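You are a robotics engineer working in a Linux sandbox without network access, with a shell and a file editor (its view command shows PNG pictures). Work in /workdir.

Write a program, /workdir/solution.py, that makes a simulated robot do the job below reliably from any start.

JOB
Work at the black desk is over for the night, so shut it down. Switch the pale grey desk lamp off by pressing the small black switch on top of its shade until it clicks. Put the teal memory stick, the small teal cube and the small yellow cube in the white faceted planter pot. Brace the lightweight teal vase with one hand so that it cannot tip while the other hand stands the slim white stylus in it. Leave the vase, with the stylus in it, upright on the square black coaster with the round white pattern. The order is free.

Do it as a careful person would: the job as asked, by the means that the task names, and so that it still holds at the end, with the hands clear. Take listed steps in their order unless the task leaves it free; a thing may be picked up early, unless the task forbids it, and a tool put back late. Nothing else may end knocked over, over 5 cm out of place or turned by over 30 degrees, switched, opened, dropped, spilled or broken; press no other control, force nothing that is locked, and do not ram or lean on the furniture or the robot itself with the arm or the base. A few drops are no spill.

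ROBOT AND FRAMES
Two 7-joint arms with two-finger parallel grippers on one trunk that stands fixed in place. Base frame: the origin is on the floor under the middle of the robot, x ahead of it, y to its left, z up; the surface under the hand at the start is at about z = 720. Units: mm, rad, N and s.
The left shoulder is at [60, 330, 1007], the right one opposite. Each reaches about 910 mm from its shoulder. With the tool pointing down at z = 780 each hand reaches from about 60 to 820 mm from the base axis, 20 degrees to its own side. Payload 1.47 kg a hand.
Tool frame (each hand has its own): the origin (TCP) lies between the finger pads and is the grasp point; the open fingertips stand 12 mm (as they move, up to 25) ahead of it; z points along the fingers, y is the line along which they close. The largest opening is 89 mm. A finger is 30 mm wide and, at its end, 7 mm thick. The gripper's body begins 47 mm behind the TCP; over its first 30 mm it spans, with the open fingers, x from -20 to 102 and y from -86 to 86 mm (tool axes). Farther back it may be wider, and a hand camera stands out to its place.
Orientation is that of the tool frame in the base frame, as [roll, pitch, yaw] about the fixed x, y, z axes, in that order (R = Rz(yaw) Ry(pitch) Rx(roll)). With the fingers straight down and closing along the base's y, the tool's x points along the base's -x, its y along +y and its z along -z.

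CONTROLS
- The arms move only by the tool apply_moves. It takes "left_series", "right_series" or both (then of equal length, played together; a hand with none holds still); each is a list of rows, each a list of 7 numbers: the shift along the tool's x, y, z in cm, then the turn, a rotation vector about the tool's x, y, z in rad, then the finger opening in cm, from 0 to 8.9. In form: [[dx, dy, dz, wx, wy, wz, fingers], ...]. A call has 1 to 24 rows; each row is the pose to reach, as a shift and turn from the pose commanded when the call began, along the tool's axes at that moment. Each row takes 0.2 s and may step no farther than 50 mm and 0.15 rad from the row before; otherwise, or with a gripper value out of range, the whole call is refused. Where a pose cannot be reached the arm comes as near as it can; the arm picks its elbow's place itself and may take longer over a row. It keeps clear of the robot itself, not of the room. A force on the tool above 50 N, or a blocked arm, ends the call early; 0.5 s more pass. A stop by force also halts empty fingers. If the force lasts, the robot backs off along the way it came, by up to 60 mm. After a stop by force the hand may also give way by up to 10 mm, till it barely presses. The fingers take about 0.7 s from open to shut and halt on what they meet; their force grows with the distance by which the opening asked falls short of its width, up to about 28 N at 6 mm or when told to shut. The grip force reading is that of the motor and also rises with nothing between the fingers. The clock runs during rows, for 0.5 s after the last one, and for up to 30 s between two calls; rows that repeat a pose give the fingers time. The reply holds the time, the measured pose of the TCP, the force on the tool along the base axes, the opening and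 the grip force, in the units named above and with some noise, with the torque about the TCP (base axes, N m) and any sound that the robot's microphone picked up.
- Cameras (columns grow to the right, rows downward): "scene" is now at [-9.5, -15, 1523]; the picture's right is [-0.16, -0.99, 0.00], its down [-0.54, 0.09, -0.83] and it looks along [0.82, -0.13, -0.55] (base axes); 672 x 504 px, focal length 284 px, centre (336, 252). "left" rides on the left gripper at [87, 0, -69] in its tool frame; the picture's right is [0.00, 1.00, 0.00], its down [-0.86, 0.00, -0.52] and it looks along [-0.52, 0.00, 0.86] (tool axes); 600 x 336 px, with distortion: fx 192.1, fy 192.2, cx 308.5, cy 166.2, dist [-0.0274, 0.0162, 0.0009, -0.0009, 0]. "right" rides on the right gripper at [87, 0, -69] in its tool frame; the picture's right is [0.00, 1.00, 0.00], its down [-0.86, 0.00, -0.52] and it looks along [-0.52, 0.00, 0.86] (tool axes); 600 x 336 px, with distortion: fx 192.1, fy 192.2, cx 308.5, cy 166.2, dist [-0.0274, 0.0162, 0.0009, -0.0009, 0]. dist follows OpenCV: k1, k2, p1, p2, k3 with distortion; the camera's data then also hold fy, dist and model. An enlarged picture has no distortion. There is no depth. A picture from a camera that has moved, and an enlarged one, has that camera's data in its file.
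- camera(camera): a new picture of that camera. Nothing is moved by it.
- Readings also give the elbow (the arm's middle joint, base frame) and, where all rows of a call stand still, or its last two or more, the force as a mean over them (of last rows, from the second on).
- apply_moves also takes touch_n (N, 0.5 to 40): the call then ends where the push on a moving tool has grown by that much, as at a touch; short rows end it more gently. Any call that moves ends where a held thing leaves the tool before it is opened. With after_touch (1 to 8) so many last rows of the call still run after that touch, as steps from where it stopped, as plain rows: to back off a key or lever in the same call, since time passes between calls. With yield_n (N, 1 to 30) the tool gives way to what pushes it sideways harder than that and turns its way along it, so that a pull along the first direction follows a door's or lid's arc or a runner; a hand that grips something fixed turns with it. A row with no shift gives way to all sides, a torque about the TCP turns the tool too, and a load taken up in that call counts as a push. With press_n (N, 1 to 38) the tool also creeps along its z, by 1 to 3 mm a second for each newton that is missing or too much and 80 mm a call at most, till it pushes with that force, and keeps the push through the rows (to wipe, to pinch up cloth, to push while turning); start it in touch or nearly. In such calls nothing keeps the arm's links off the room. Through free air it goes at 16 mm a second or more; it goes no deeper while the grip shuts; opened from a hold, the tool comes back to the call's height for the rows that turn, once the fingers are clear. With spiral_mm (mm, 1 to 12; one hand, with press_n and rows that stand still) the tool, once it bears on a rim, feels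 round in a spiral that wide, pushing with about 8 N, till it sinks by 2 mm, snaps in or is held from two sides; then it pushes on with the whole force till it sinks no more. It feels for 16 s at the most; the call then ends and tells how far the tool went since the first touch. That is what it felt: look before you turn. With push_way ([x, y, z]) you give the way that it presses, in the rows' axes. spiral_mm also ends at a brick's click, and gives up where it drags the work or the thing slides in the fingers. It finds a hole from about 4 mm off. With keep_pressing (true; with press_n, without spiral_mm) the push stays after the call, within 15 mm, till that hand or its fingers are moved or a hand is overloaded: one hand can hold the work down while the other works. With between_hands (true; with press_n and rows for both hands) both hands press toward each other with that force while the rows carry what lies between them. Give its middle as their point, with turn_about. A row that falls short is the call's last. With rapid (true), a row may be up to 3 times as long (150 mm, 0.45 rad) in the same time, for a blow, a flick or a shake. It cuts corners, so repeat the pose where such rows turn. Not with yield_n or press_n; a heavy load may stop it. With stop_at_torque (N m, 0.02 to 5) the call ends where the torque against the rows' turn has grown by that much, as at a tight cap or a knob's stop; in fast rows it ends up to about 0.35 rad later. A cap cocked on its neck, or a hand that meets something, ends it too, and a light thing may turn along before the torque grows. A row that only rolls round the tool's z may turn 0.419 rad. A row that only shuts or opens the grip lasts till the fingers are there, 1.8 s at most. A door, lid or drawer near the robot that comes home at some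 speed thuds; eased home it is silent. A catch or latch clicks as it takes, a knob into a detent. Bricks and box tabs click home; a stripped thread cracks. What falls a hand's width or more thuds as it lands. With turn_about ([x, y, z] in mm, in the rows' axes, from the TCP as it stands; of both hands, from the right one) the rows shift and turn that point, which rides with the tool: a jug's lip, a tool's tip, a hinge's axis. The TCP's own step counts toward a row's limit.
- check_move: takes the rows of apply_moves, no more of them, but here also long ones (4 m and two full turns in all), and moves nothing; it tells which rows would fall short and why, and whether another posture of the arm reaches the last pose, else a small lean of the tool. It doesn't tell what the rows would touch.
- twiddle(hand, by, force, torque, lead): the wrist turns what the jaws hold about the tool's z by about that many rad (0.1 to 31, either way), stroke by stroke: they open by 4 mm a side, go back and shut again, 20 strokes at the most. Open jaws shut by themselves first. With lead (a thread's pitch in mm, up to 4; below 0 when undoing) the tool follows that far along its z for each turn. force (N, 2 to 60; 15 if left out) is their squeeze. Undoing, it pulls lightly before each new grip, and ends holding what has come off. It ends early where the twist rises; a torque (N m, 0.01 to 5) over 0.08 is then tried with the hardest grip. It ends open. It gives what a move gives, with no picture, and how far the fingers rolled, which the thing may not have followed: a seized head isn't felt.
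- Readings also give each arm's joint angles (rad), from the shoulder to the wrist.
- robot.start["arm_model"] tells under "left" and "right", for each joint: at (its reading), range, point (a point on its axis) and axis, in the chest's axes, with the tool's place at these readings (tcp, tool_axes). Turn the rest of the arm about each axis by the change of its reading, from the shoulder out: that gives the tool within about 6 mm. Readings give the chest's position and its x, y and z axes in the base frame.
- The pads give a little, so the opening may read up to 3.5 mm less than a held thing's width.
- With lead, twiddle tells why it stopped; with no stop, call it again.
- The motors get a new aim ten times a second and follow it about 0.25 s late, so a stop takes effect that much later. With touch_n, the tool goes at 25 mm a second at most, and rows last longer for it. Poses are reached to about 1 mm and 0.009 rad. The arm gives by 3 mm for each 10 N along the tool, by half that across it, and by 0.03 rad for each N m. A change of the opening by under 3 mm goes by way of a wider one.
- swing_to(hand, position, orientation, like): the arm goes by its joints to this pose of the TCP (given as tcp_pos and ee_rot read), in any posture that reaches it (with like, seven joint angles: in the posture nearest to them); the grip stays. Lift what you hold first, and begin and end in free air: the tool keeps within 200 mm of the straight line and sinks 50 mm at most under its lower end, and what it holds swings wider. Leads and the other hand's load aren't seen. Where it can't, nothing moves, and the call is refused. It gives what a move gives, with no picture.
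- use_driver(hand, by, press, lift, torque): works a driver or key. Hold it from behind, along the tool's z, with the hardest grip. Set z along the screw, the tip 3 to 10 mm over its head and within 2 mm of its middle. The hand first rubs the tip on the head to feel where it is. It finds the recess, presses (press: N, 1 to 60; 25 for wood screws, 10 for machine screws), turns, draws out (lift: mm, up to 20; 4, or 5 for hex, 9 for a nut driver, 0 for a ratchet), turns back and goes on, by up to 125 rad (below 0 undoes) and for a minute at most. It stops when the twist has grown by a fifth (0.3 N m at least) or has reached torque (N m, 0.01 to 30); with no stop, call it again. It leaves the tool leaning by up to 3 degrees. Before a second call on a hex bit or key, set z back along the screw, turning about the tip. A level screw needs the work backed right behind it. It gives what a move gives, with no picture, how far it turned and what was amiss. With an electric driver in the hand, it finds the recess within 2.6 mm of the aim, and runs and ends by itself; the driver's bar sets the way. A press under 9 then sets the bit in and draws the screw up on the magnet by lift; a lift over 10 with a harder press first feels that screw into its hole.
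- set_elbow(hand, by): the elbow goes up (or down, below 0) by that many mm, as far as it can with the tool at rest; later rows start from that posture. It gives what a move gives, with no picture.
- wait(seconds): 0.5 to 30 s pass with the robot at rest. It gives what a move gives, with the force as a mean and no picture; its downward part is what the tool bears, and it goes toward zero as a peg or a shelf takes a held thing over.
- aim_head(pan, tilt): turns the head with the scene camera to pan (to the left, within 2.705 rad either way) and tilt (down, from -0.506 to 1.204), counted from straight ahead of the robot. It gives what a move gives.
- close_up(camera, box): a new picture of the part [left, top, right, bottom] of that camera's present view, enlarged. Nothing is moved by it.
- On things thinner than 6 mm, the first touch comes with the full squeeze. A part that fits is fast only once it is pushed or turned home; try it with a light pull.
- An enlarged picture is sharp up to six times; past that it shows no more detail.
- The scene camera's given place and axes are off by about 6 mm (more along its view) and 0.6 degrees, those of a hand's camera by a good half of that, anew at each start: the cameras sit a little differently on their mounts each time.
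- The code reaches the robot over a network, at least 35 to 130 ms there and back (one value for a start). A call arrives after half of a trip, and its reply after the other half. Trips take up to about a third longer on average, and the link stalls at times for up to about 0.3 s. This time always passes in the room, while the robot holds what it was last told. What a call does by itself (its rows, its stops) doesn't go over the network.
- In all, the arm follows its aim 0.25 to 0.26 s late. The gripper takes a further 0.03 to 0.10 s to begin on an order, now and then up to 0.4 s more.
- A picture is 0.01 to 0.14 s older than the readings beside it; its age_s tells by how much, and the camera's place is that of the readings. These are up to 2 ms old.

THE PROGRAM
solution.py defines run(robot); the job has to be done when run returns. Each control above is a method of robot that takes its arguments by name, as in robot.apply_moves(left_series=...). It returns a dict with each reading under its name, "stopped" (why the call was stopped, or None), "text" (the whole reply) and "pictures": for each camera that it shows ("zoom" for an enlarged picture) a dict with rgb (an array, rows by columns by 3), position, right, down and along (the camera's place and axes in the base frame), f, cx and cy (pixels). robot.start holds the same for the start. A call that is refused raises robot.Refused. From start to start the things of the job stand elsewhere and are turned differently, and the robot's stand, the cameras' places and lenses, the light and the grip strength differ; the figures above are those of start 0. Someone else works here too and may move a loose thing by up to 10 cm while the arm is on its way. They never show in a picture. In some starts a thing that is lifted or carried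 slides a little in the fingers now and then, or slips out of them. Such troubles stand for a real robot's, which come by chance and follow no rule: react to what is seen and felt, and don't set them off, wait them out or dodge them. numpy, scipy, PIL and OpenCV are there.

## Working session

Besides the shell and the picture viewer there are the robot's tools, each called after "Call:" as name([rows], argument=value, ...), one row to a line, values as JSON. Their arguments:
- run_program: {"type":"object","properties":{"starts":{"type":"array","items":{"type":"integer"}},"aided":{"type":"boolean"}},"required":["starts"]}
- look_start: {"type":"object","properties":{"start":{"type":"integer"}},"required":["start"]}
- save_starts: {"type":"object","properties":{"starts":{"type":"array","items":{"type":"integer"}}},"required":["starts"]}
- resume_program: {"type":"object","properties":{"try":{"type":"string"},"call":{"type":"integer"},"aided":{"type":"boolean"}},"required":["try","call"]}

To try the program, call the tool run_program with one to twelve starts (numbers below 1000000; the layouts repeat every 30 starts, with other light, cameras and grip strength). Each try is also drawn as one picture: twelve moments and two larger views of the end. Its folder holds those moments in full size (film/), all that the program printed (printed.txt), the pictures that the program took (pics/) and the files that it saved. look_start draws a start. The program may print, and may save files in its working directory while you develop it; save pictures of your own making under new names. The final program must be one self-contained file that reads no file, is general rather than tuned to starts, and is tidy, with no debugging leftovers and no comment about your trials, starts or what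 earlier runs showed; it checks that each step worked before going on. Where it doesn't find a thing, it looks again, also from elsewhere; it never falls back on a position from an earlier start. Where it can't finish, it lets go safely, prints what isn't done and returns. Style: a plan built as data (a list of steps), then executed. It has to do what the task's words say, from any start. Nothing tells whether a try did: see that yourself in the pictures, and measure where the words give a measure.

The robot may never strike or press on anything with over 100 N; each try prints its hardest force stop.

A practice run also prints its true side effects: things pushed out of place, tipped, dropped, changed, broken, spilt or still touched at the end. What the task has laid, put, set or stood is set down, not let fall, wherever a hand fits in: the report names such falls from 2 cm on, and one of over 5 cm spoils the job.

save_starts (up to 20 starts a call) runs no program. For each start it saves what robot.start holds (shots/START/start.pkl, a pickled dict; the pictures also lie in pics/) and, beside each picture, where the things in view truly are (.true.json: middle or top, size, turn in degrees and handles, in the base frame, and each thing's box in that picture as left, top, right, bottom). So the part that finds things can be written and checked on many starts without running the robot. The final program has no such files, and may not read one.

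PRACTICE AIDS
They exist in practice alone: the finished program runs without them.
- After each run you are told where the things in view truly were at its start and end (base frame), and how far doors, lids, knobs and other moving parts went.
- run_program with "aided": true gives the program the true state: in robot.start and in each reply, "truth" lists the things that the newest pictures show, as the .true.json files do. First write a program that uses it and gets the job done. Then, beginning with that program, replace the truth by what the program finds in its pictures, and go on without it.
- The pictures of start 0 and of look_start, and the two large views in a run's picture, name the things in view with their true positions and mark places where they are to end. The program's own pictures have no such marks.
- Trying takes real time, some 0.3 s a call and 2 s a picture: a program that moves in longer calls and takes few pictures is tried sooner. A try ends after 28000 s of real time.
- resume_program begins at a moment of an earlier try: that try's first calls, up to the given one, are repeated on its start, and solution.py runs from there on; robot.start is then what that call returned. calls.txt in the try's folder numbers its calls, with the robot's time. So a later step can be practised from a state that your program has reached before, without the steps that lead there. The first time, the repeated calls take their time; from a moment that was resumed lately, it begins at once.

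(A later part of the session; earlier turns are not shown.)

```bash
cd /workdir; sed -n 331,640p src/60_skills.py
```

```text
                places.append(place)
                costs.append(max(110 - room, 0) / 25 + max(35 - room, 0) / 4)
        if not places:
            raise NoRoom(f"there is no free place for the {name}")
        order = np.argsort(costs)[:120]
        tools = [places[k].frame @ np.linalg.inv(frame) for k in order]
        ways = [[shifted(tool, 45 * UP), shifted(tool, 4 * UP), backed(tool, 60)] for tool in tools]
        k = self.reach("right", ways, np.array(costs)[order], self.space("right", self.width("right") + 14))
        self.move("right", shifted(tools[k], 25 * UP), pace=15)
        self.feel_to("right", shifted(tools[k], -3 * UP))
        self.things[name] = places[order[k]]
        self.let_go("right", 12)
        self.move("right", backed(self.tool("right"), 60), pace=15)

    def planter_ways(self, planter):
        """The held thing's ways into the planter: from a look at it, over the mouth, down as far as fingers go."""
        hold, ways, costs = self.held["right"], [], []
        middle = carry(hold.frame, KINDS[hold.name].solids[0].middle)
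        held_lean = math.asin(hold.frame[0, 2])
        for facing, lean in itertools.product(FACINGS, np.radians([0, -7, 7, -14, 14, -22, 22])):
            axes, depth = tool_axes(facing, lean), 45 - 30 * abs(lean)
            inside = pose(axes, planter.foot + UP * (PLANTER_HEIGHT - 6) - axes @ (middle[0], 0, tip_reach(20)))
            over = backed(inside, 28 + 25 * abs(lean))
            ways.append([shifted(over, 14 * UP - 30 * heading(facing)), over, backed(inside, 6 - depth)])
            costs.append(6 * abs(lean) + 2 * abs(lean - held_lean))
        return ways, costs

    def stow(self, name):
        """Puts a small thing in the planter; one that has left the hand there already is only looked at."""
        self.need("planter", "vase")
        if name in self.offered and self.search(name):
            mouth = self.things["planter"].foot + UP * PLANTER_HEIGHT
            self.reach("right", [[grasp(mouth, facing, lean, 75)] for facing in FACINGS for lean in (0, 0.3)])
        else:
            self.need(name)
            self.fetch(name)
            self.lower_into_planter(name)
        if not self.seen_in_planter(name):
            raise Setback(f"the {name} is not to be seen in the planter")
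        self.stowed.add(name)

    def lower_into_planter(self, name):
        space = lambda: self.space("right", self.width("right") + 8, without=["planter"])
        for offset in (0, 6, -6):
            view, over, deep = self.approach("right", "planter", self.planter_ways, space)
            shift = offset * over[:3, 0]
            self.move("right", shifted(over, shift), pace=15)
            self.feel_to("right", shifted(deep, shift), pace=2.8)
            top = carry(self.tool("right") @ self.held["right"].frame, 2 * KINDS[name].solids[0].middle)
            if top[2] < DESK_Z + PLANTER_HEIGHT + 2:
                break
            self.move("right", over, pace=10)
        else:
            raise Setback(f"the {name} does not go into the planter")
        self.let_go("right", 7)
        self.offered.add(name)
        self.move("right", shifted(over, shift), backed(over, 8), view, pace=12)

    # ---- the vase

    def vase_paths(self, start, goal):
        """The best few paths for the vase's foot, low over the desk and round whatever is there, with their costs."""
        bends = carry(self.desk_frame, [(x, y, DESK_Z) for x in range(45, 400, 35) for y in range(45, 440, 35)])
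        bends = np.vstack([(start + goal) / 2, bends])
        legs = np.stack([np.linalg.norm(bends - end, axis=1) for end in (start, goal)]) + 1e-6
        shares, first = np.linspace(0, 1, 17)[:, None, None], (legs[0] / legs.sum(0))[:, None]
        tracks = np.swapaxes(start + (bends - start) * np.minimum(shares / first, 1)
                             + (goal - bends) * np.maximum((shares - first) / (1 - first), 0), 0, 1)
        heights = np.repeat([CARRY_HEIGHT, 35, 80], len(tracks))
        paths = np.tile(tracks, (3, 1, 1)) + heights[:, None, None] * UP
        balls = paths[:, 1:-1, None] + VASE_BALLS[:, :3]
        gaps = np.minimum(gap_to(self.obstacles(without=["vase"]), balls), self.gap_to_lead(balls) + 4) - VASE_BALLS[:, 3]
        gaps = gaps.min(2)
        costs = (tightness(np.maximum(gaps + 10, 0)).mean(1) + np.maximum(-gaps.min(1), 0) / 2 + heights / 18
                 + np.tile(legs.sum(0), 3) / 200)
        chosen = []
        for k in np.argsort(costs)[:60]:
            if all(np.abs(paths[k] - paths[other]).max() > 30 for other in chosen):
                chosen.append(k)
        return [(costs[k], paths[k, ::2]) for k in chosen[:3]]

    def vase_space(self):
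        return self.space("right", WIDE_OPEN, without=["vase"])

    def carry_ways(self, vase, goal):
        """Whole ways to take the vase, carry it upright to the goal and leave it there."""
        grips, ends = list(itertools.product(FACINGS, np.radians((54, 66, 80)))), []
        for foot in (vase.foot, goal):
            ways = [way_to_vase(grasp(foot + UP * CARRY_GRIP, facing, lean, 3)) for facing, lean in grips]
            ends.append(best_of_each(self.vase_space().rank(self.joints("right"), ways)))
        pairs = [(a.cost + b.cost + 0.6 * abs(turn), grips[a.index], turn) for a, b in itertools.product(*ends)
                 for turn in [wrapped(grips[b.index][0] - grips[a.index][0])] if grips[a.index][1] == grips[b.index][1]]
        pairs = sorted(pairs, key=lambda pair: pair[0])[:40]
        ways, costs = [], []
        for (cost, path), (_, (facing, lean), turn) in itertools.product(self.vase_paths(vase.foot, goal), pairs):
            facings = facing + turn * np.r_[0, np.linspace(0, 1, len(path)), 1]
            tools = [grasp(foot + UP * CARRY_GRIP, f, lean, 3) for foot, f in zip([vase.foot, *path, goal], facings)]
            ways.append([*way_to_vase(tools[0]), *tools[1:-1], *way_to_vase(tools[-1])[::-1]])
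            costs.append(cost + 0.3 * abs(turn) + 1.0 * (lean < radians(60)))
        if not ways:
            raise NoRoom("the right arm has no room to carry the vase")
        return ways, costs

    def carry_vase(self, goal, onto=None):
        """Carries the vase with the right hand to the goal, which is looked at on the way if it is a thing."""
        _, high, tool, *path, down, _, _ = self.approach(
            "right", "vase", lambda vase: self.carry_ways(vase, goal), self.vase_space, WIDE_OPEN)
        self.move("right", backed(high, 45), high, pace=14)
        self.move("right", tool, pace=6)
        self.take("right", "vase", 72, 87)
        foot = self.held["right"].frame[:3, 3]
        self.bear_vase(path[:1], pace=8)
        if onto:
            far = max(sum(apart(carry(step, foot), goal) > 105 for step in path), 1)
            self.bear_vase(path[1:far])
            self.things["vase"] = Thing("vase", carry(self.tool("right"), foot))
            if not self.glance("right", onto):
                self.take_in(self.look_closely(goal + hoops([(0, 180)])), [onto], goal, STRAY)
            path, seen = path[far - 1:], self.things[onto].foot
            if apart(seen, goal) > 20:
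                raise Setback(f"the {onto} is not where it was")
            goal = at_height(seen, goal[2])
        miss = at_height(goal - carry(down, foot), 0)
        self.bear_vase([shifted(step, miss * (k + 1) / len(path)) for k, step in enumerate(path)])
        self.set_vase_down(shifted(down, miss))

    def bear_vase(self, steps, pace=22.0):
        """Moves with the vase in hand, and makes sure on the way that it has not sunk in the fingers."""
        for k in range(0, len(steps), 3):
            self.move("right", *steps[k:k + 3], pace=pace)
            if self.width("right") < 76:
                raise Setback("the vase slides in the fingers")

    def set_vase_down(self, tool):
        """Lowers the vase at this tool pose till it stands, lets go and draws back."""
        self.feel_to("right", shifted(tool, -6 * UP), pace=2.0)
        foot = (self.tool("right") @ self.held["right"].frame)[:3, 3]
        self.things["vase"] = Thing("vase", at_height(foot, DESK_Z))
        self.let_go("right", WIDE_OPEN)
        clear, high, _ = way_to_vase(self.tool("right"))
        self.glide("right", high, clear, pace=10)

    def put_vase_aside(self):
        """Sets the vase down on the nearest free piece of desk that the hand can go straight to."""
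        tool = self.tool("right")
        foot = at_height((tool @ self.held["right"].frame)[:3, 3], DESK_Z)
        spots = foot + np.array([r * heading(a) for r in (0, 15, 30, 50, 75, 100) for a in FACINGS[::2]])
        room = gap_to(self.obstacles(without=["vase"]), spots)
        inside = carry(np.linalg.inv(self.desk_frame), spots)[:, :2].min(1)
        ways = np.array([[tool, shifted(tool, (spot - foot) / 2), shifted(tool, spot - foot)] for spot in spots])
        gap, _, _ = self.vase_space().rate(np.tile(self.joints("right"), (len(ways), 1)), ways)
        k = np.argmin(np.linalg.norm(spots - foot, axis=1) + 5 * np.maximum(45 - np.minimum(room, inside), 0)
                      + 10 * np.maximum(4 - gap, 0))
        self.glide("right", ways[k, -1], pace=15)
        self.set_vase_down(at_level(ways[k, -1], DESK_Z + CARRY_GRIP))

    def put_vase_on_coaster(self):
        self.need("vase", "coaster")
        self.carry_vase(at_height(self.things["coaster"].foot, DESK_Z + COASTER_HEIGHT), onto="coaster")
        self.take_stock()
        self.need("vase", "coaster")
        if not self.vase_on_coaster():
            raise Setback("the vase does not stand on the middle of the coaster")

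    def vase_on_coaster(self):
        return {"vase", "coaster"} <= set(self.things) and apart(self.things["vase"].foot, self.things["coaster"].foot) < 18

    # ---- the stylus

    def brace_ways(self, foot):
        tools = [grasp(foot + UP * BRACE_GRIP, facing, lean, 3)
                 for facing in np.radians(np.arange(-120, 20, 20)) for lean in np.radians([78, 88])]
        return [[backed(tool, 75), tool] for tool in tools]

    def standing_ways(self, foot, lean, tip):
        """Ways to lower a stylus, whose tip is at `tip` in the tool frame, from over the vase to its floor."""
        ways = []
        for facing in FACINGS:
            axes = tool_axes(facing, lean)
            down = pose(axes, foot + 3 * UP - axes @ tip)
            ways.append([shifted(down, UP * (VASE_HEIGHT + 25)), shifted(down, UP * 70), backed(down, 35), down])
        return ways

    def standing_space(self, left_at=None):
        space = self.space("right", 30.0, without=["vase", "stylus"], other_at=left_at)
        space.load = None
        return space

    def teams(self, feet, costs, lean, tip):
        """Ways for the left hand to brace the vase at one of the places while the right lowers the stylus.

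        Gives them best first, one for each way of the right hand; the left camera sees how the stylus hangs."""
        ways = {"left": np.array([self.brace_ways(foot) for foot in feet]),
                "right": np.array([self.standing_ways(foot, lean, tip) for foot in feet])}
        spaces = {"left": self.space("left", WIDE_OPEN, ["vase", "stylus"], [self.arms["right"].home]),
                  "right": self.standing_space([self.arms["left"].home])}
        options = [best_of_each(spaces[hand].rank(self.joints(hand), np.concatenate(ways[hand])), self.joints(hand))
                   for hand in ("left", "right")]
        pairs, teams = [], {}
        for left, right in itertools.product(*options):
            (place, i), (right_place, j) = divmod(left.index, ways["left"].shape[1]), divmod(right.index, len(FACINGS))
            way = ways["right"][right_place, j]
            if place == right_place and abs(way[0, :3, 1] @ ways["left"][place, i, 0, :3, 2]) > 0.55:
                pairs.append((Team(costs[place] + left.cost + right.cost, feet[place], left, way), right))
        for team, right in sorted(pairs, key=lambda pair: pair[0].cost)[:200]:
            gap = ball_gaps(*self.arms["left"].balls(team.left.postures[[0, 1, 1, 1]], WIDE_OPEN),
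                            *self.arms["right"].balls(right.postures, 30.0)).min()
            team = team._replace(cost=team.cost + tightness(gap))
            if gap > LEAST_GAP and (right.index not in teams or team.cost < teams[right.index].cost):
                teams[right.index] = team
        if not teams:
            raise NoRoom("the hands have no room to work together at the vase")
        return sorted(teams.values(), key=cost_of)

    def hindrance(self, feet):
        """How much harder it is to take the stylus while the vase stands at each of the places."""
        for pinch in (PINCHES["stylus"], *MAKESHIFT_PINCHES["stylus"]):
            ways, costs = self.pinch_ways(self.things["stylus"], pinch)
            picks = best_of_each(self.pinch_space(pinch, ["vase"]).rank(self.joints("right"), ways, costs))[:20]
            if picks:
                postures = np.concatenate([pick.postures for pick in picks])
                middles, radii = self.arms["right"].balls(postures, TRAVEL_OPENING)
                gaps = np.array([(gap_to(Thing("vase", foot).solids(), middles) - radii).reshape(len(picks), -1).min(1)
                                 for foot in feet])
                return np.minimum(([pick.cost - picks[0].cost for pick in picks] + tightness(gaps - 8)).min(1), 8)
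        return 0.0

    def bring_vase_to_hand(self):
        """Moves the vase, unless both hands can work well where it stands and it leaves room to take the stylus."""
        here, pinch = self.things["vase"].foot, PINCHES["stylus"]
        feet = np.vstack([here, self.free_spots(62, without=["vase"])])
        costs = np.array([3.0 * (apart(foot, here) > 0) + apart(foot, here) / 300 for foot in feet])
        beyond_lead = (feet - self.lead[0]) @ self.desk_frame[:3, 1] > 0
        costs += 4.0 * beyond_lead * (costs > 0) + self.hindrance(feet)
        lean = radians(pinch.leans[0])
        tip = tool_axes(0, lean).T @ (-STYLUS_HALF - pinch.asides[0], 0, 0) + (0, 0, tip_reach(pinch.width))
        teams = self.teams(feet, costs, math.pi / 2 + lean, tip)
        for foot in list(dict.fromkeys(tuple(team.foot) for team in teams))[:4]:
            if apart(foot, here) == 0:
                return
            with contextlib.suppress(NoRoom):
                return self.carry_vase(np.array(foot))
        raise NoRoom("the vase cannot be brought to where both hands reach it")

    def hold_stylus_over_vase(self, lean, tip):
        """Brings the stylus over the vase in a posture that leaves the left hand room; gives the way down."""
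        for team in self.teams([self.things["vase"].foot], [0.0], lean, tip)[:4]:
            with contextlib.suppress(NoRoom):
                self.reach("right", [team.way], work=self.standing_space(team.left.postures))
                return team.way
        raise NoRoom("the right arm cannot bring the stylus over the vase")

    def brace_vase(self, way):
        """Takes hold of the vase with the left hand, clear of the right arm on its way down."""
        postures = self.standing_space().rate(self.joints("right")[None], np.array([way]))[2][0]

        def plan(vase):
            ways = self.brace_ways(vase.foot)
            return ways, [20 * max(0.55 - abs(way[0, :3, 1] @ start[:3, 2]), 0) for start, _ in ways]

        _, brace = self.approach("left", "vase", plan, lambda: self.space("left", WIDE_OPEN, ["vase"], postures), WIDE_OPEN)
        self.move("left", backed(brace, 50), brace, pace=14)
        self.take("left", "vase", 50, 82)

    def stand_stylus(self):
        """Stands the stylus in the vase with the right hand while the left braces the vase."""
        self.need("stylus", "vase")
        self.bring_vase_to_hand()
        self.fetch("stylus")
        frame = self.held["right"].frame
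        down = frame[:3, 0] * -np.sign(frame[0, 0])
        tip, lean = carry(frame, STYLUS_RADIUS * UP) + STYLUS_HALF * down, math.acos(down[2])
        way = self.hold_stylus_over_vase(lean, tip)
        self.brace_vase(way)
        if apart(self.things["vase"].foot, carry(way[0], tip)) > 22:
            ways = self.standing_ways(self.things["vase"].foot, lean, tip)
            costs = [20 * max(0.55 - abs(way[0][:3, 1] @ self.tool("left")[:3, 2]), 0) for way in ways]
            self.reach("right", ways, costs, self.standing_space())
        self.lower_stylus(tip, down)
        self.let_go("right", 20)
        self.offered.add("stylus")
        self.glide("right", backed(self.tool("right"), 35), pace=12)
        self.let_go("left", WIDE_OPEN)
        self.glide("left", backed(self.tool("left"), 75), pace=15)
        if not self.seen_in_vase(self.look("left")):
            raise Setback("the stylus is not to be seen in the vase")
        self.stowed.add("stylus")
        self.park_left()

    def lower_stylus(self, tip, down):
        """Aims the stylus at the vase's mouth by the left camera, and lowers it to the vase's floor."""
        offsets = itertools.cycle((0, 6, -6))
        for _ in range(6):
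            self.check_hold("right")
            mouth, tip, down = self.sight_stylus(tip, down)
            tool = self.tool("right")
            over = shifted(tool, mouth + 14 * UP - carry(tool, tip))
            if apart(carry(tool, tip), mouth) > 12:
                self.move("right", shifted(over, 12 * UP), pace=8)
                continue
            over = shifted(over, next(offsets) * at_height(self.tool("left")[:3, 2], 0))
            self.move("right", over, pace=8)
            if not self.feel_to("right", shifted(over, -34 * UP), pace=3.0):
                break
            self.move("right", shifted(over, 12 * UP), pace=8)
        else:
            raise Setback("the stylus does not find the vase's mouth")
        floor = shifted(over, -UP * (VASE_HEIGHT + 14))
        if not self.feel_to("right", shifted(floor, 14 * UP), pace=5.0):
            self.feel_to("right", shifted(floor, -5 * UP), pace=1.5)
```

```bash
cd /workdir; ls runs | tail -14; cat dev/data.py | head -60; cat dev/p5.py; cat dev/p_log.py; cat dev/lg.sh; cat build.sh off.sh
```

```text
015_start109
016_start0
017_start115
017_start116
017_start117
017_start118
017_start122
017_start123
017_start124
017_start125
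017_start127
017_start128
017_start137
017_start138
"the saved pictures with truth"
import sys,os,glob,time; sys.path.insert(0,'/workdir/dev')
from util import *
def load_src(upto='99'):
    S={}; exec(compile(''.join(open(f).read() for f in sorted(glob.glob('/workdir/src/*.py')) if os.path.basename(f)[:2]<=upto),'src','exec'),S); return S
TN={'memory stick':'memory stick','printed planter':'planter','printed vase':'vase','stylus':'stylus','coaster':'coaster'}
def named(truth,cubes):
    out={TN[t['name']]:t for t in truth if t['name'] in TN}; c=[t for t in truth if t['name']=='test cube']
    if len(c)==2 and cubes: out.update(zip(cubes,c))
    return out
def notes(run):
    pics=[f for f in sorted(glob.glob(f'/workdir/runs/{run}/pics/*.png')) if '/000_' not in f]; s=int(run.split('start')[1])
    a,t=stand(s); desk=np.eye(4); desk[:3,:3]=Rz(a); desk[:3,3]=t+Rz(a)@[280,-395,0]; cubes=None
    for l in open(f'/workdir/runs/{run}/state.jsonl'):
        n=json.loads(l); n['file']=pics[n['pic']-1]; n['true_desk']=desk; n['T']=named(n.get('truth',[]),n.get('cubes')); n['run']=run; n['tag']=run+'/'+os.path.basename(n['file'])[:-4]; yield n
def runs(): return [os.path.basename(os.path.dirname(f)) for f in sorted(glob.glob('/workdir/runs/*/state.jsonl')) if os.path.basename(os.path.dirname(f))>='008']
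def draw(S,view,marks,frame,im,col=(255,0,255),k=1):
    for m in marks:
        on,_=S['outlines'](view.pixels(S['carry'](frame,m.corners))[None],48)
        for p in on[0]: cv2.circle(im,tuple(np.clip((p+.5)*k-.5,-999,9999).round().astype(int)),0 if k<3 else 1,col,-1)
def tool_of(n,h):
    from scipy.spatial.transform import Rotation
    T=np.eye(4); T[:3,:3]=Rotation.from_euler('xyz',n[h+'_ee_rot']).as_matrix(); T[:3,3]=n[h+'_tcp_pos']; return T

_MODEL={'arm_model': {'left': {'at': [1.51966, -0.895, -0.57002, 1.69314, -0.54053, 2.18306, -2.33508], 'range': [[-3.05433, 3.05433], [-2.02458, 2.05949], [-3.05433, 3.05433], [-0.05236, 3.15905], [-3.05433, 3.05433], [-1.65806, 3.10669], [-3.05433, 3.05433]], 'point': [[60.0, 330.0, 0.0], [60.0, 330.0, 0.0], [48.3, 558.3, 183.3], [78.0, 532.1, 217.8], [274.3, 385.4, 469.2], [274.3, 385.4, 469.2], [327.0, 330.5, 372.3]], 'axis': [[0.0, 0.0, -1.0], [0.9987, 0.0511, 0.0], [0.0399, -0.7792, -0.6255], [0.8236, 0.3801, -0.421], [-0.5664, 0.5898, -0.5756], [0.7213, 0.6926, -0.0002], [-0.0006, 0.001, 1.0]], 'slides': [False, False, False, False, False, False, False], 'tcp': [327.1, 330.3, 222.5], 'tool_axes': [[-1.0, -0.0008, -0.0006], [-0.0008, 1.0, -0.001], [0.0006, -0.001, -1.0]]}, 'right': {'at': [1.05366, -0.7011, -0.49724, 1.73049, -0.34994, 2.02476, -2.63929], 'range': [[-3.05433, 3.05433], [-2.02458, 2.05949], [-3.05433, 3.05433], [-0.05236, 3.15905], [-3.05433, 3.05433], [-1.65806, 3.10669], [-3.05433, 3.05433]], 'point': [[60.0, -330.0, 0.0], [60.0, -330.0, 0.0], [-33.4, -494.3, 223.9], [5.8, -476.0, 253.6], [260.4, -366.4, 469.2], [260.4, -366.4, 469.2], [327.0, -329.9, 372.2]], 'axis': [[0.0, 0.0, 1.0], [-0.8693, 0.4944, 0.0], [-0.3189, -0.5608, 0.7641], [-0.5839, 0.7513, 0.3077], [0.7878, 0.4327, 0.4383], [-0.4813, 0.8766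, -0.0005], [0.0, -0.0006, -1.0]], 'slides': [False, False, False, False, False, False, False], 'tcp': [327.0, -330.0, 222.4], 'tool_axes': [[-1.0, 0.0003, 0.0], [0.0003, 1.0, -0.0006], [0.0, -0.0006, -1.0]]}}, 'chest axes': [[1.0, 0.0, 0.0], [0.0, 1.0, 0.0], [0.0, 0.0, 1.0]], 'chest position': [0.0, -0.0, 1007.0]}
def run(robot):
    robot.start.update(_MODEL)
    robot.start['pictures']=robot.camera(camera='scene')['pictures']
    w=Worker(robot)
    w.move_desk(pose(np.eye(3),(279.6,-293,0)))
    w.things={'vase':Thing('vase',(476,-185,720)),'planter':Thing('planter',(465,-21,720))}
    w.openings={'left':0,'right':0}
    w.loads['right']=beads(6,(-143,0,54),(20,0,20))
    w.look_closely(np.array([465,-21,790.])+hoops([(0,130),(60,130)]))
    P=np.array([460,-25,800.])
    for facings,lean in (((0,10,20,30),75),((0,10,20,30),95),((30,40,50),100)):
        try:
            w.reach('right',[[grasp(P+UP*up,radians(f),radians(lean),d)] for f in facings for d in (130,160,190) for up in (40,70,100)])
            v=w.look('right'); robot.close_up(camera='right',box=v.box(P+hoops([(-80,120),(100,120)])))
        except Setback as e: print(e)


# ---- logging (practice only)
import time as _time, json as _json
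_call0=Body.call
def _call(self,name,**k):
    t=_time.time(); think=t-getattr(self,'_t',t)
    try: r=_call0(self,name,**k)
    except Setback as e:
        print('   !',e); raise
    self.n=getattr(self,'n',0)+1; self._t=_time.time()
    h=k.get('hand') or ('left' if 'left_series' in k else 'right')
    std=('time','left_','right_','chest','head pan',"right joints allow","left joints allow","stopped in")
    extra=[l[:100] for l in r['text'].split('\n') if l and not l.startswith(std)]
    if name in('swing_to','apply_moves','wait','set_elbow'):
        print(f"  [{self.n}] t={r.get('time')} ({think:.0f}+{_time.time()-t:.0f}s) {name[:5]} {h[0]}{len(k.get(h+'_series',[]))} {np.round(r[h+'_tcp_pos'],1).tolist()} F={r.get(h+'_mean force',r[h+'_ft_force'])} w={r[h+'_opening']} q={np.round(r[h+'_joint angles'],1).tolist()}", (r['stopped'] or '')[:110], extra or '')
    else:
        self.pic=getattr(self,'pic',0)+bool(r.get('pictures'))
        print(f"  [{self.n}] {name} {k.get('camera','')} pic {self.pic}")
    seen={}
    for t in r.get('truth',[]):
        if t['name'] in ('memory stick','printed planter','printed vase','stylus','coaster','test cube'):
            key=t['name']+('2' if t['name'] in seen else ''); seen[key]=t['centre']
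    was=getattr(self,'_was',{})
    if 'test cube2' not in seen: seen.pop('test cube',None)
    held=[x.name for x in getattr(self,'held',{}).values() if x]
    for key,c in seen.items():
        if key in was and math.dist(c,was[key])>2.5 and not any(n.split()[-1] in key for n in held): print('      MOVED',key,was[key],'->',c)
    self._was={**was,**seen}
    return r
Body.call=_call
def _note(self,*what):
    keep={kk:(v.tolist() if hasattr(v,'tolist') else v) for kk,v in self.readings.items() if kk not in('pictures','arm_model','text')}
    keep.update(what=what,pic=getattr(self,'pic',0),desk=self.desk_frame.tolist(),cubes=getattr(self,'_cubes',None),stowed=sorted(self.stowed),
        things={n:[*t.foot,t.yaw] for n,t in self.things.items()},held={h:x and [x.name,x.frame.tolist()] for h,x in self.held.items()})
    open('state.jsonl','a').write(_json.dumps(keep)+'\n')
Body.note=_note
_fol=Body.follow
def _follow(self,hand,leg):
    r=_fol(self,hand,leg); d=np.abs(self.joints(hand)-leg.posture).max()
    if d>.1: print('       posture off by %.2f'%d)
    return r
Body.follow=_follow
for _n in ('switch_lamp_off','stow','pick','carry_vase','stand_stylus','lower_stylus','park','put_aside','put_vase_aside','recover','brace_vase'):
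    if hasattr(Worker,_n):
        def _w(self,*a,_f=getattr(Worker,_n),_n=_n,**k):
            print('==',_n,*[np.round(x) if isinstance(x,np.ndarray) and x.ndim==1 else x if isinstance(x,str) else '' for x in a]); return _f(self,*a,**k)
        setattr(Worker,_n,_w)
import builtins as _b, io as _io
def print(*a,**k):
    s=_io.StringIO(); _b.print(*a,**k,file=s); s=s.getvalue()
    if 'FAKE' in globals() or s.startswith(('Setback','Not done','The desk')): _b.print(s[:4000 if 'FAKE' in globals() else 130].rstrip('\n'))
    if 'FAKE' not in globals(): open('log.txt','a').write(s)
#!/bin/bash
# brief log: lg.sh run [all]
f=/workdir/runs/$1/log.txt; [ -f $f ] || f=/workdir/runs/$1/printed.txt
if [ -n "$2" ]; then grep -v "MOVED stylus" $f | sed -e 's/ q=\[[^]]*\]//; s/stopped in row \([0-9]*\) (\(right\|left\) hand): the force on the tool changed by as much.*/TOUCH \1/; s/np.True_/T/; s/np.False_/F/; s/array//g' | cut -c1-${3:-200}
else grep -v "MOVED stylus\|apply [lr]\|== park\| pic [0-9]" $f | sed -e 's/       seek//g; s/np.True_/T/; s/np.False_/F/; s/array//g; s/printed //g; s/memory //g; s/\.0\([],]\)/\1/g; s/ lead y .*//' | cut -c1-420; fi
#!/bin/bash
# usage: build.sh [dev files appended]
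cd /workdir; cat src/*.py "$@" > solution.py; python3 -c "import ast;ast.parse(open('solution.py').read())" && wc -l solution.py
#!/bin/bash
# offline plan check on two cores: off.sh starts...
cd /workdir; export OMP_NUM_THREADS=1 OPENBLAS_NUM_THREADS=1; A=(); B=(); k=0
for s in "$@"; do if (( k++ % 2 )); then A+=($s); else B+=($s); fi; done
python3 -W ignore dev/offline.py "${A[@]}" > /tmp/a.txt 2>&1 & python3 -W ignore dev/offline.py "${B[@]}" > /tmp/b.txt 2>&1; wait
cat /tmp/a.txt /tmp/b.txt | sort -n | cut -c1-330
```

```bash
cd /workdir; dev/lg.sh runs/017_start128 all 200 | sed -n 1,140p; cat runs/017_start128/calls.txt | sed -n 55,80p | cut -c1-200
```

```text
55 110.6 s apply_moves
56 112.1 s apply_moves
57 118.5 s apply_moves
58 118.7 s camera
59 120.7 s apply_moves
60 124.6 s apply_moves
61 125.6 s apply_moves
62 127.7 s apply_moves
63 127.8 s camera
64 139.2 s apply_moves
65 139.3 s camera
66 142.3 s apply_moves
67 144.6 s apply_moves
68 145.8 s apply_moves
69 149.1 s apply_moves
70 156.4 s apply_moves
71 158.7 s apply_moves
72 159.9 s apply_moves
73 167.4 s apply_moves
74 170.7 s apply_moves
75 172.7 s apply_moves
76 172.8 s camera
77 175.4 s apply_moves
78 177.2 s apply_moves
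79 177.3 s camera
80 178.6 s apply_movesgrep: /workdir/runs/runs/017_start128/printed.txt: No such file or directory
```

```bash
cd /workdir; dev/lg.sh 017_start128 all 220 | sed -n '/== stand_stylus/,$p' | head -70; cat dev/p_cmp.py | head -70; cat dev/util.py | head -50
```

```text
== stand_stylus
== pick stylus  
  [64] t=139.2 (12+17s) apply r11 [306.5, 71.0, 818.4] F=[0.0, 0.0, 0.3] w=27.0  
  [65] camera right pic 20
       seek vase 0.41       seek planter 0.68       seek stylus 0.69    >> glance stylus [301.0, -12.0] 85 err [-1.1, 2.2] 0 lead y [-4.0, -4.0, 2.0, 4.0, 7.0, 7.0, 4.0]
  [66] t=142.3 (7+5s) apply r4 [306.9, 57.7, 764.9] F=[0.6, 0.2, -0.4] w=27.0  
  [67] t=144.6 (0+3s) apply r8 [306.4, 52.8, 747.9] F=[0.0, 0.1, -0.1] w=27.0  
  [68] t=145.8 (0+5s) apply r1 [306.6, 52.9, 747.9] F=[0.1, -0.14, 0.14] w=8.3  
  [69] t=149.1 (0+20s) apply r13 [306.0, 147.6, 782.7] F=[0.2, 0.3, -0.3] w=8.3  
  [70] t=156.4 (2+28s) apply r24 [348.3, -110.1, 985.5] F=[-0.1, 1.3, -1.0] w=8.3  
  [71] t=158.7 (0+17s) apply r8 [340.0, -234.0, 1015.7] F=[0.5, 1.5, -0.8] w=8.3  
== brace_vase 
  [72] t=159.9 (0+8s) apply l1 [327.0, 330.4, 1229.4] F=[-0.01, -0.01, -0.23] w=40.1  
  [73] t=167.4 (1+42s) apply l24 [292.0, -20.9, 1101.7] F=[0.4, -0.2, -0.2] w=40.1  
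  [74] t=170.7 (0+23s) apply l13 [256.3, -193.7, 828.1] F=[-0.6, 0.6, -0.3] w=40.1  
  [75] t=172.7 (0+14s) apply l1 [255.5, -194.6, 828.5] F=[-0.04, 0.02, 0.05] w=88.6  
  [76] camera left pic 21
       seek planter 0.86       seek vase 0.92    >> glance vase [316.0, -245.0] 0 err [-0.3, -0.4] 0
  [77] t=175.4 (1+13s) apply l6 [315.7, -243.0, 811.3] F=[0.0, -0.4, -0.2] w=88.6  
  [78] t=177.2 (0+11s) apply l1 [315.5, -243.2, 812.5] F=[0.49, 0.19, 1.63] w=67.6  
== lower_stylus [-140.   -0.   53.] [-1. -0.  0.]
  [79] camera left pic 22
    >> sight_stylus (([ 316.3, -244. ,  840. ]), 'tip', ([-140. ,   -0. ,   53.3]), ([-141.2,   -0. ,   62.6]), 'down', ([-0.98, -0.  ,  0.21]), ([-0.97, -0.  ,  0.25]), 'middle', ([ 313.2, -243.5,  947.4]), [('printed v
  [80] t=178.6 (0+9s) apply r2 [345.0, -234.1, 1005.1] F=[0.1, 1.4, 0.1] w=8.3  
  [81] t=181.6 (0+22s) apply r12 [346.4, -233.0, 970.4] F=[0.4, -0.1, 0.1] w=8.3  
  [82] t=186.0 (0+23s) apply r18 [346.1, -234.4, 885.0] F=[0.5, 0.7, -0.6] w=8.3  
  [83] t=188.6 (0+15s) apply r13 [346.0, -233.2, 874.0] F=[-0.2, 1.1, 0.2] w=8.3 TOUCH 10
  [84] t=189.7 (0+7s) apply r1 [346.0, -233.1, 873.9] F=[0.08, 0.58, -0.28] w=28.2  
  [85] t=190.9 (0+9s) apply r3 [377.1, -221.7, 881.2] F=[0.0, 1.0, -0.3] w=28.2  
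  [86] t=191.9 (0+6s) apply l1 [315.2, -243.3, 812.4] F=[-0.15, 0.22, 0.09] w=88.6  
  [87] t=193.6 (0+10s) apply l5 [259.7, -196.5, 828.0] F=[0.7, 0.1, -0.4] w=88.6  
  [88] camera left pic 23
    >> seen_in_vase (T, [('printed vase', [317.0, -244.0, 780.0], 0), ('stylus', [322.0, -242.0, 807.0], 94)])
== park left
  [89] t=195.1 (0+6s) apply l1 [259.4, -196.8, 827.6] F=[0.14, -0.01, -0.22] w=40.4  
  [90] t=201.6 (1+35s) apply l24 [327.5, 331.5, 1049.0] F=[0.0, -0.2, 0.2] w=40.4  
== carry_vase [ 642. -235.  724.]
  [91] t=207.0 (4+34s) apply r7 [345.0, -194.3, 851.0] F=[-0.4, -0.5, 0.7] w=28.2  
  [92] t=208.5 (0+6s) apply r1 [344.8, -194.2, 851.0] F=[-0.1, 0.12, -0.15] w=88.7  
  [93] camera right pic 24
       seek planter 0.13       seek vase 0.76    >> glance vase [318.0, -245.0] 0 err [0.8, -0.8] 0
  [94] t=211.2 (1+14s) apply r5 [318.7, -243.2, 810.5] F=[-0.2, 0.1, -0.2] w=88.7  
  [95] t=212.7 (0+8s) apply r4 [320.2, -242.3, 787.3] F=[-0.2, -0.6, -0.7] w=88.7  
  [96] t=214.4 (0+11s) apply r1 [320.2, -242.1, 787.7] F=[-0.02, 0.09, 0.01] w=81.7  
  [97] t=215.7 (0+6s) apply r3 [319.3, -243.1, 804.8] F=[0.0, -0.3, -1.1] w=81.7  
  [98] t=217.5 (0+13s) apply r6 [438.4, -200.0, 805.4] F=[0.1, -0.6, -1.7] w=81.7  
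  [99] t=218.9 (0+8s) apply r4 [518.8, -205.8, 807.1] F=[0.4, 0.3, -1.2] w=81.7  
  [100] camera right pic 25
       seek planter 0.00       seek coaster 0.00    >> glance coaster NOT SEEN
  [101] close_up scene pic 26
       seek coaster 0.10  [102] t=221.5 (1+15s) apply r4 [599.1, -223.7, 809.7] F=[-0.4, 0.4, -1.1] w=81.2  
  [103] t=222.6 (0+6s) apply r2 [639.2, -231.8, 809.2] F=[-0.6, 0.2, -0.6] w=81.2  
  [104] t=225.3 (0+13s) apply r12 [639.9, -232.4, 794.3] F=[0.1, 0.4, 0.5] w=81.2 TOUCH 10
  [105] t=226.3 (0+7s) apply r1 [639.9, -232.4, 794.2] F=[-0.14, -0.11, 0.22] w=88.9  
  [106] t=229.0 (0+14s) apply r10 [595.7, -197.4, 857.2] F=[-0.4, 0.2, -0.2] w=88.9  
== park left
== park right
  [107] t=230.3 (0+8s) apply r1 [596.0, -197.5, 857.3] F=[-0.05, -0.03, -0.42] w=40.1  
  [108] t=235.5 (1+28s) apply r17 [331.3, -328.2, 1050.0] F=[0.6, 0.7, -0.5] w=40.1  
  [109] close_up scene pic 27
       seek vase 0.84       seek planter 0.98       seek coaster 0.36       seek stylus 0.22       seek yellow cube 0.17       seek teal cube 0.32       seek memory stick 0.44    >> seek_covered_coaster True
    >> survey vase [649.0, -233.0] 0 err [6.3, 1.9] 0; planter [618.0, -116.0] 5 err [0.3, 2.9] -0; coaster [642.0, -235.0] 83 err [2.4, 2.0] 0 stowed ['memory stick', 'stylus', 'teal cube', 'yellow cube'] lead y [-3.0, 
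The desk is shut down.

# ---- perception against truth (practice only)
_TN={'memory stick':'memory stick','planter':'printed planter','vase':'printed vase','stylus':'stylus','coaster':'coaster','teal cube':'test cube','yellow cube':'test cube'}
def _err(self,thing):
    c=[t for t in self.readings.get('truth',[]) if t['name']==_TN[thing.name]]
    s=f"{thing.name} {thing.foot[:2].round().tolist()} {math.degrees(thing.yaw):.0f}"
    if not c: return s
    t=min(c,key=lambda t:apart(t['centre'],thing.foot)); d=(thing.foot-t['centre'])[:2]
    return s+f" err {d.round(1).tolist()} {math.degrees(wrapped(thing.yaw-radians(t['yaw']),2*math.pi/KINDS[thing.name].sides)):.0f}"+(' BAD' if np.linalg.norm(d)>14 else '')
def _wrap(name,tell):
    f=getattr(Watcher,name)
    def w(self,*a,**k):
        r=f(self,*a,**k); print('    >>',name,tell(self,r,*a)); self.note(name,*[x if isinstance(x,str) else x.tolist() for x in a if isinstance(x,(str,np.ndarray))]); return r
    setattr(Watcher,name,w)
def _leadtxt(self): return 'lead y '+str((carry(np.linalg.inv(self.desk_frame),self.lead)[::8,1]-LEAD[::8,1]).round().tolist())
def _tr(self,*names): return [(t['name'],t['centre'],t.get('tilt')) for t in self.readings.get('truth',[]) if t['name'] in names]
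_wrap('find_desk',lambda s,r:(s.desk_frame[:3,3].round(1),round(math.degrees(math.atan2(s.desk_frame[1,0],s.desk_frame[0,0])),1)))
_wrap('align_desk',lambda s,r,p:(p.round(1),s.desk_frame[:3,3].round(1),s.camera_errors['scene'].round(1),[t for t in s.readings.get('truth',[]) if 'switch' in t['name']]))
_wrap('calibrate',lambda s,r,h:s.camera_errors[h].round(1))
_wrap('sight_switch',lambda s,r,v:len(r))
_wrap('lamp_glow',lambda s,r:round(float(r),3))
_wrap('align_head',lambda s,r,v:s.camera_errors['scene'].round(1))
_wrap('survey',lambda s,r,v:'; '.join(_err(s,t) for t in s.things.values())+f' stowed {sorted(s.stowed)} '+_leadtxt(s))
_wrap('scan',lambda s,r,*a:'; '.join(_err(s,t) for t in s.things.values()))
_wrap('glance',lambda s,r,h,n:(_err(s,r) if r else n+' NOT SEEN')+(' '+_leadtxt(s) if n not in BULKY else ''))
_wrap('seen_in_planter',lambda s,r,n:(r,_tr(s,_TN[n],'printed planter')))
_wrap('seek_covered_coaster',lambda s,r,v,l:'coaster' in s.things)
_wrap('seen_in_vase',lambda s,r,h:(r,_tr(s,'stylus','printed vase')))
_wrap('sight_stylus',lambda s,r,t,d:(r[0].round(1),'tip',t.round(1),r[1].round(1),'down',d.round(2),r[2].round(2),'middle',carry(s.tool('right'),r[1]-STYLUS_HALF*r[2]).round(1),_tr(s,'stylus','printed vase')))
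_seek0=Watcher.seek
def _seek(self,view,name,*a,**k):
    r=_seek0(self,view,name,*a,**k); print(f'       seek {name} {r[0]:.2f}',end=''); return r
Watcher.seek=_seek
import json,pickle,numpy as np,cv2
from PIL import Image
def loadpic(path):
    p=json.load(open(path[:-4]+'.json')); p['rgb']=np.array(Image.open(path).convert('RGB'))
    for k in ('position','right','down','along','dist'):
        if k in p: p[k]=np.array(p[k],float)
    return p
def proj(p,X):
    X=np.asarray(X,float)-p['position']
    z=X@p['along']; x=X@p['right']/z; y=X@p['down']/z
    if p.get('dist') is not None:
        k1,k2,p1,p2,k3=p['dist']; r2=x*x+y*y; g=1+k1*r2+k2*r2*r2
        x,y=x*g+2*p1*x*y+p2*(r2+2*x*x),y*g+p1*(r2+2*y*y)+2*p2*x*y
    return np.stack([p['cx']+p['f']*x,p['cy']+p.get('fy',p['f'])*y],-1)
def ray(p,u,v):
    x=(u-p['cx'])/p['f'];y=(v-p['cy'])/p.get('fy',p['f'])
    if p.get('dist') is not None:
        x,y=cv2.undistortPoints(np.array([[[x,y]]],float),np.eye(3),p['dist'])[0,0]
    d=p['along']+x*p['right']+y*p['down']; return d/np.linalg.norm(d)
def onz(p,u,v,z):
    d=ray(p,u,v); return p['position']+d*(z-p['position'][2])/d[2]
def stand(s):
    "room->base rotation and shift"
    s%=30
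    if s==14: return 0.,np.array([0,-200.,0])
    T=[t for c in ('scene','right','left') for t in json.load(open(f'/workdir/shots/{s}/pics/000_{c}.true.json'))['things'] if t['name']=='masking tape roll'][0]
    a=np.radians(T['yaw']+90)
    return a,np.array(T['centre'])-Rz(a)@[525,-615,1080]
def Rz(a): return np.array([[np.cos(a),-np.sin(a),0],[np.sin(a),np.cos(a),0],[0,0,1]])
def inroom(p,s):
    a,t=stand(s); R=Rz(a).T; q=dict(p); q['position']=R@(p['position']-t)
    for k in ('right','down','along'): q[k]=R@p[k]
    return q
def ortho(p,z,x0,x1,y0,y1,res=1.,grid=100):
    X,Y=np.meshgrid(np.arange(x1,x0,-res),np.arange(y1,y0,-res),indexing='ij')
    uv=proj(p,np.stack([X,Y,X*0+z],-1)).astype(np.float32)
    im=cv2.remap(p['rgb'],uv[...,0]-.5,uv[...,1]-.5,cv2.INTER_CUBIC)
    if grid:
        for x in range(int(np.ceil(x0/grid))*grid,x1,grid):
            r=int((x1-x)/res); cv2.line(im,(0,r),(im.shape[1],r),(255,255,0),1); cv2.putText(im,str(x),(2,r-2),0,.4,(255,255,0))
        for y in range(int(np.ceil(y0/grid))*grid,y1,grid):
            c=int((y1-y)/res); cv2.line(im,(c,0),(c,im.shape[0]),(255,255,0),1); cv2.putText(im,str(y),(c+2,12),0,.4,(255,255,0))
    return im
def tri(rays):
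    A=np.zeros((3,3));b=np.zeros(3)
    for o,d in rays:
        M=np.eye(3)-np.outer(d,d);A+=M;b+=M@o
    X=np.linalg.solve(A,b)
    return X,[np.linalg.norm(np.cross(X-o,d)) for o,d in rays]
```

```bash
cd /workdir; dev/lg.sh 017_start125 | cut -c1-300; echo ------; dev/lg.sh 017_start137 | cut -c1-300
```

```text
    >> calibrate [-3.6  1.7 -4.8]
    >> calibrate [ 6.7  0.7 -4.8]
    >> find_desk (([ 293.5, -389. ,    0. ]), -0.3)
== switch_lamp_off
    >> sight_switch 1
    >> sight_switch 1
    >> align_desk (([ 749.8, -246.7, 1422.6]), ([ 278.9, -391.9,    0. ]), ([0., 0., 0.]), [{'name': 'desk lamp switch', 'centre': [751, -247, 1421], 'handles': [[750, -247, 1423]], 'moves': 'slides', 'axis': [0.36, 0.21, -0.91], 'now': -0, 'shut_open': [0, 2]}])
       posture off by 0.19
    >> lamp_glow 0.91
    >> lamp_glow 0.664
 vase 0.98 planter 0.95 coaster 0.98 stylus 1.00 yellow cube 0.88 teal cube 0.98 stick 0.96    >> survey vase [471, -277] 0 err [13.7, 5.7] 0 BAD; planter [572, -97] 27 err [14.8, 3.2] 0 BAD; coaster [655, -206] -0 err [15.2, 3.7] -0 BAD; stylus [517, -206] -0 err [15.4, 5] -0 BAD; yellow cube [328,
 vase 0.96 planter 0.85 coaster 0.34 stylus 0.97 yellow cube 0.84 teal cube 0.83 stick 0.95 vase 0.98 planter 0.95 coaster 0.98 stylus 1.00 yellow cube 0.88 teal cube 0.98 stick 0.96    >> survey vase [457, -283] 0 err [-0.1, 0.4] 0; planter [558, -101] 27 err [1.3, -1.1] -0; coaster [642, -211] -0 
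    >> align_head [-15.9  -4.1   3.3]
== stow teal cube
== pick teal cube  
 vase 0.19 planter 0.13 teal cube 0.95    >> glance teal cube [307, -150] -11 err [-0.2, 0.6] 1
       posture off by 0.10
 vase 0.08 planter 0.85    >> glance planter [556, -99] 29 err [-1, 0.7] -0
    >> seen_in_planter (T, [('planter', [557, -100, 752], 0), ('test cube', [560, -91, 735], 0), ('test cube', [313, -211, 731], 0)])
== stow yellow cube
== pick yellow cube  
 vase 0.45 planter 0.16 yellow cube 0.81    >> glance yellow cube [313, -212] 47 err [-0.1, -0.6] 8
 vase 0.10 planter 0.87    >> glance planter [556, -99] 29 err [-0.6, 0.5] -0
    >> seen_in_planter (T, [('planter', [557, -100, 752], 0), ('test cube', [560, -90, 735], 0), ('test cube', [556, -94, 757], 0)])
== stow stick
== pick stick  
 vase 0.43 planter 0.15 stick 0.95    >> glance stick [357, -89] 39 err [-1.4, -0.5] 0
 vase 0.14 planter 0.86    >> glance planter [556, -100] 28 err [-0.6, 0.2] -0
    >> seen_in_planter (T, [('stick', [557, -96, 772], 0), ('planter', [557, -100, 752], 0)])
== stand_stylus
== carry_vase [ 441. -108.  720.]
 planter 0.58 vase 0.96    >> glance vase [457, -282] 0 err [-0.3, 0.6] 0
== pick stylus  
       posture off by 0.13
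 vase 0.18 planter 0.88 stylus 0.41    >> glance stylus NOT SEEN
Setback: the stylus is not to be seen where it was.
== recover
 vase 0.97 planter 0.94 coaster 0.98 stylus 1.00 yellow cube 0.36 teal cube 0.31 stick 0.44    >> survey vase [443, -107] 0 err [1, 0.5] -0; planter [558, -101] 27 err [1.3, -0.8] -0; coaster [642, -211] -0 err [2.3, -1.4] -0; stylus [504, -211] 180 err [2.1, 0] -0 stowed ['stick', 'teal cube', 'yel
== stand_stylus
== carry_vase [ 336. -107.  720.]
 planter 0.88 vase 0.96    >> glance vase [441, -106] 0 err [-1, 0.6] -0
== pick stylus  
 vase 0.22 planter 0.62 stylus 1.00    >> glance stylus [502, -210] 0 err [-0.1, 1.3] 0
Setback: the stylus slipped out of the right hand.
== recover
 vase 0.98 planter 0.98 coaster 0.98 stylus 1.00 yellow cube 0.35 teal cube 0.32 stick 0.44    >> survey vase [336, -106] 0 err [0.9, 0.8] 0; planter [558, -101] 27 err [1.5, -1] 0; coaster [642, -212] -1 err [2.3, -1.6] 0; stylus [500, -209] 180 err [2.4, -0.5] -0 stowed ['stick', 'teal cube', 'yel
== stand_stylus
== pick stylus  
 vase 0.25 planter 0.56 stylus 1.00    >> glance stylus [499, -207] 0 err [1.4, 1.5] 0
  [116] t=284.8 (12+15s) swing r0 [434.1, -209.3, 782.7] F=[-0.6, 0.2, -0.3] w=8.5 q=[-0.7, 0.1, 0.9, 2.7, -0.6, 0.2, -2.4]  
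  [117] t=286.1 (0+5s) swing r0 [434.6, -209.1, 782.9] F=[0.3, 0.1, -0.8] w=8.5 q=[-0.3, 0.1, 0.6, 2.7, -0.4, 0.2, -2.5]  
       posture off by 0.10
== brace_vase 
 planter 0.72 vase 0.95    >> glance vase [335, -108] 0 err [-0, -1] 0
== lower_stylus [-142.   -0.   55.] [-1. -0.  0.]
    >> sight_stylus (([ 333.1, -106.5,  840. ]), 'tip', ([-1.421e+02, -1.000e-01,  5.540e+01]), ([-147.6,   -0.2,   59.3]), 'down', ([-0.98, -0.  ,  0.21]), ([-0.97, -0.  ,  0.26]), 'middle', ([ 336.8, -107.7,  945.9]), [('vase', [333, -107, 780], 0), ('stylus', [335, -106, 953], 90)])
    >> seen_in_vase (T, [('vase', [333, -107, 780], 0), ('stylus', [339, -109, 807], 92)])
== carry_vase [ 642. -212.  724.]
 planter 0.44 vase 0.76    >> glance vase [334, -107] 0 err [0.6, -0.1] -0
 planter 0.09 coaster 0.69    >> glance coaster [640, -210] -1 err [0.2, 0.5] -0
 vase 0.82 planter 0.98 coaster 0.20 stylus 0.20 yellow cube 0.36 teal cube 0.32 stick 0.44    >> seek_covered_coaster True
    >> survey vase [644, -211] 0 err [4, -2.5] 0; planter [558, -101] 27 err [1.3, -1] -0; coaster [640, -210] -1 err [0.2, 0.5] -0 stowed ['stick', 'stylus', 'teal cube', 'yellow cube']
The desk is shut down.
------
    >> calibrate [ 1.8 -5.  -0.9]
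    >> calibrate [2.3 4.  3.5]
    >> find_desk (([ 271.7, -294.9,    0. ]), 0.5)
== switch_lamp_off
    >> sight_switch 1
    >> sight_switch 1
    >> align_desk (([ 750.7, -148.5, 1421.8]), ([ 281.9, -300.3,    0. ]), ([0., 0., 0.]), [{'name': 'desk lamp switch', 'centre': [751, -147, 1421], 'handles': [[750, -147, 1423]], 'moves': 'slides', 'axis': [0.36, 0.21, -0.91], 'now': -0, 'shut_open': [0, 2]}])
    >> lamp_glow 1.026
    >> lamp_glow 0.766
 vase 0.98 planter 0.93 coaster 0.86 stylus 0.97 yellow cube 0.86 teal cube 0.94 stick 0.95    >> survey vase [472, -167] 0 err [-10, 9.1] -0; planter [427, -4] 14 err [-9.8, 5] -0; coaster [681, 15] 89 err [-17.1, 6.6] 0 BAD; stylus [330, -85] 110 err [-6.7, 3.8] 1; yellow cube [608, -10] 80 err [-
 vase 0.98 planter 0.95 coaster 0.89 stylus 0.99 yellow cube 0.75 teal cube 0.03 stick 0.97 vase 0.98 planter 0.93 coaster 0.86 stylus 0.99 yellow cube 0.84 teal cube 0.95 stick 0.97    >> survey vase [484, -175] 0 err [2.5, 0.7] -0; planter [438, -7] 14 err [1.3, 1.6] -0; coaster [700, 12] -1 err [
    >> align_head [-2.6 -3.4 23.1]
== stow teal cube
== pick teal cube  
 vase 0.13 planter 0.42 teal cube 0.95    >> glance teal cube [342, 91] 64 err [0.2, 0.3] -0
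 vase 0.43 planter 0.88    >> glance planter [438, -9] 13 err [0.7, 0.3] 0
    >> seen_in_planter (T, [('planter', [437, -9, 752], 0), ('test cube', [438, -9, 735], 0), ('test cube', [622, -17, 731], 0)])
== stow yellow cube
== pick yellow cube  
 vase 0.12 planter 0.11 yellow cube 0.79    >> glance yellow cube [622, -17] -6 err [0.3, 0.4] 3
 vase 0.38 planter 0.83    >> glance planter [438, -8] 14 err [0.5, 0.7] -0
    >> seen_in_planter (T, [('planter', [437, -9, 752], 0), ('test cube', [438, -9, 735], 0), ('test cube', [438, -7, 757], 0)])
== stow stick
== pick stick  
== pick stick  
 vase 0.39 planter 0.78 stick 0.25    >> glance stick NOT SEEN
Setback: the stick is not to be seen where it was.
== recover
 vase 0.98 planter 0.94 coaster 0.86 stylus 0.99 yellow cube 0.32 teal cube 0.70 stick 0.97    >> survey vase [484, -175] 0 err [2.5, 0.7] -0; planter [439, -7] 14 err [1.8, 1.6] 0; coaster [700, 12] -1 err [1.7, 3.7] -0; stylus [338, -89] 110 err [1.3, -0.4] 1; stick [442, -75] 10 err [3.3, 0.8] 0 
== stow stick
== pick stick  
== pick stick  
 vase 0.39 planter 0.80 stick 0.43    >> glance stick NOT SEEN
      MOVED stick [439, -76, 724] -> [441, -74, 724]
== put_aside
== pick stick  
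 vase 0.38 planter 0.76 stick 0.96    >> glance stick [335, 89] 61 err [0.8, -1.3] 0
 vase 0.50 planter 0.77    >> glance planter [438, -10] 14 err [0.5, -1.2] 0
    >> seen_in_planter (T, [('stick', [439, -10, 772], 0), ('planter', [437, -9, 752], 0)])
== stand_stylus
== carry_vase [ 406. -224.  720.]
 planter 0.24 vase 0.96    >> glance vase [481, -177] 0 err [-1.1, -1.2] -0
== pick stylus  
 vase 0.42 planter 0.87 stylus 1.00    >> glance stylus [339, -92] 109 err [2.3, -2.9] 0
  [103] t=225.4 (6+11s) swing r0 [317, -29.2, 782.6] F=[-0.5, 0.1, 0.2] w=8.5 q=[0.6, 0.2, 0.3, 2.4, -0.4, 0.7, -0.7]  
== brace_vase 
 planter 0.27 vase 0.97    >> glance vase [406, -225] 0 err [0.3, 0.2] -0
== lower_stylus [-141.    0.   54.] [-1.  0.  0.]
    >> sight_stylus (([ 406.7, -224.3,  840. ]), 'tip', ([-1.414e+02,  1.000e-01,  5.410e+01]), ([-1.414e+02,  1.000e-01,  5.410e+01]), 'down', ([-0.98,  0.  ,  0.2 ]), ([-0.98,  0.  ,  0.2 ]), 'middle', ([ 406.3, -226.4,  951.9]), [('vase', [407, -225, 780], 0), ('stylus', [406, -226, 955], 90)])
    >> seen_in_vase (T, [('vase', [407, -225, 780], 0), ('stylus', [411, -220, 807], 94)])
== carry_vase [700.  12. 724.]
 planter 0.30 vase 0.78    >> glance vase [407, -224] 0 err [0.2, 0.7] -0
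 planter 0.00 coaster 0.00    >> glance coaster NOT SEEN
 vase 0.89 planter 0.91 coaster 0.07 stylus -0.04 yellow cube 0.31 teal cube 0.42 stick 0.42    >> seek_covered_coaster True
    >> survey vase [709, 16] 0 err [6.5, 3.6] 0; planter [439, -7] 14 err [1.7, 1.8] -0; coaster [700, 12] -1 err [1.7, 3.7] -0 stowed ['stick', 'stylus', 'teal cube', 'yellow cube']
The desk is shut down.
```

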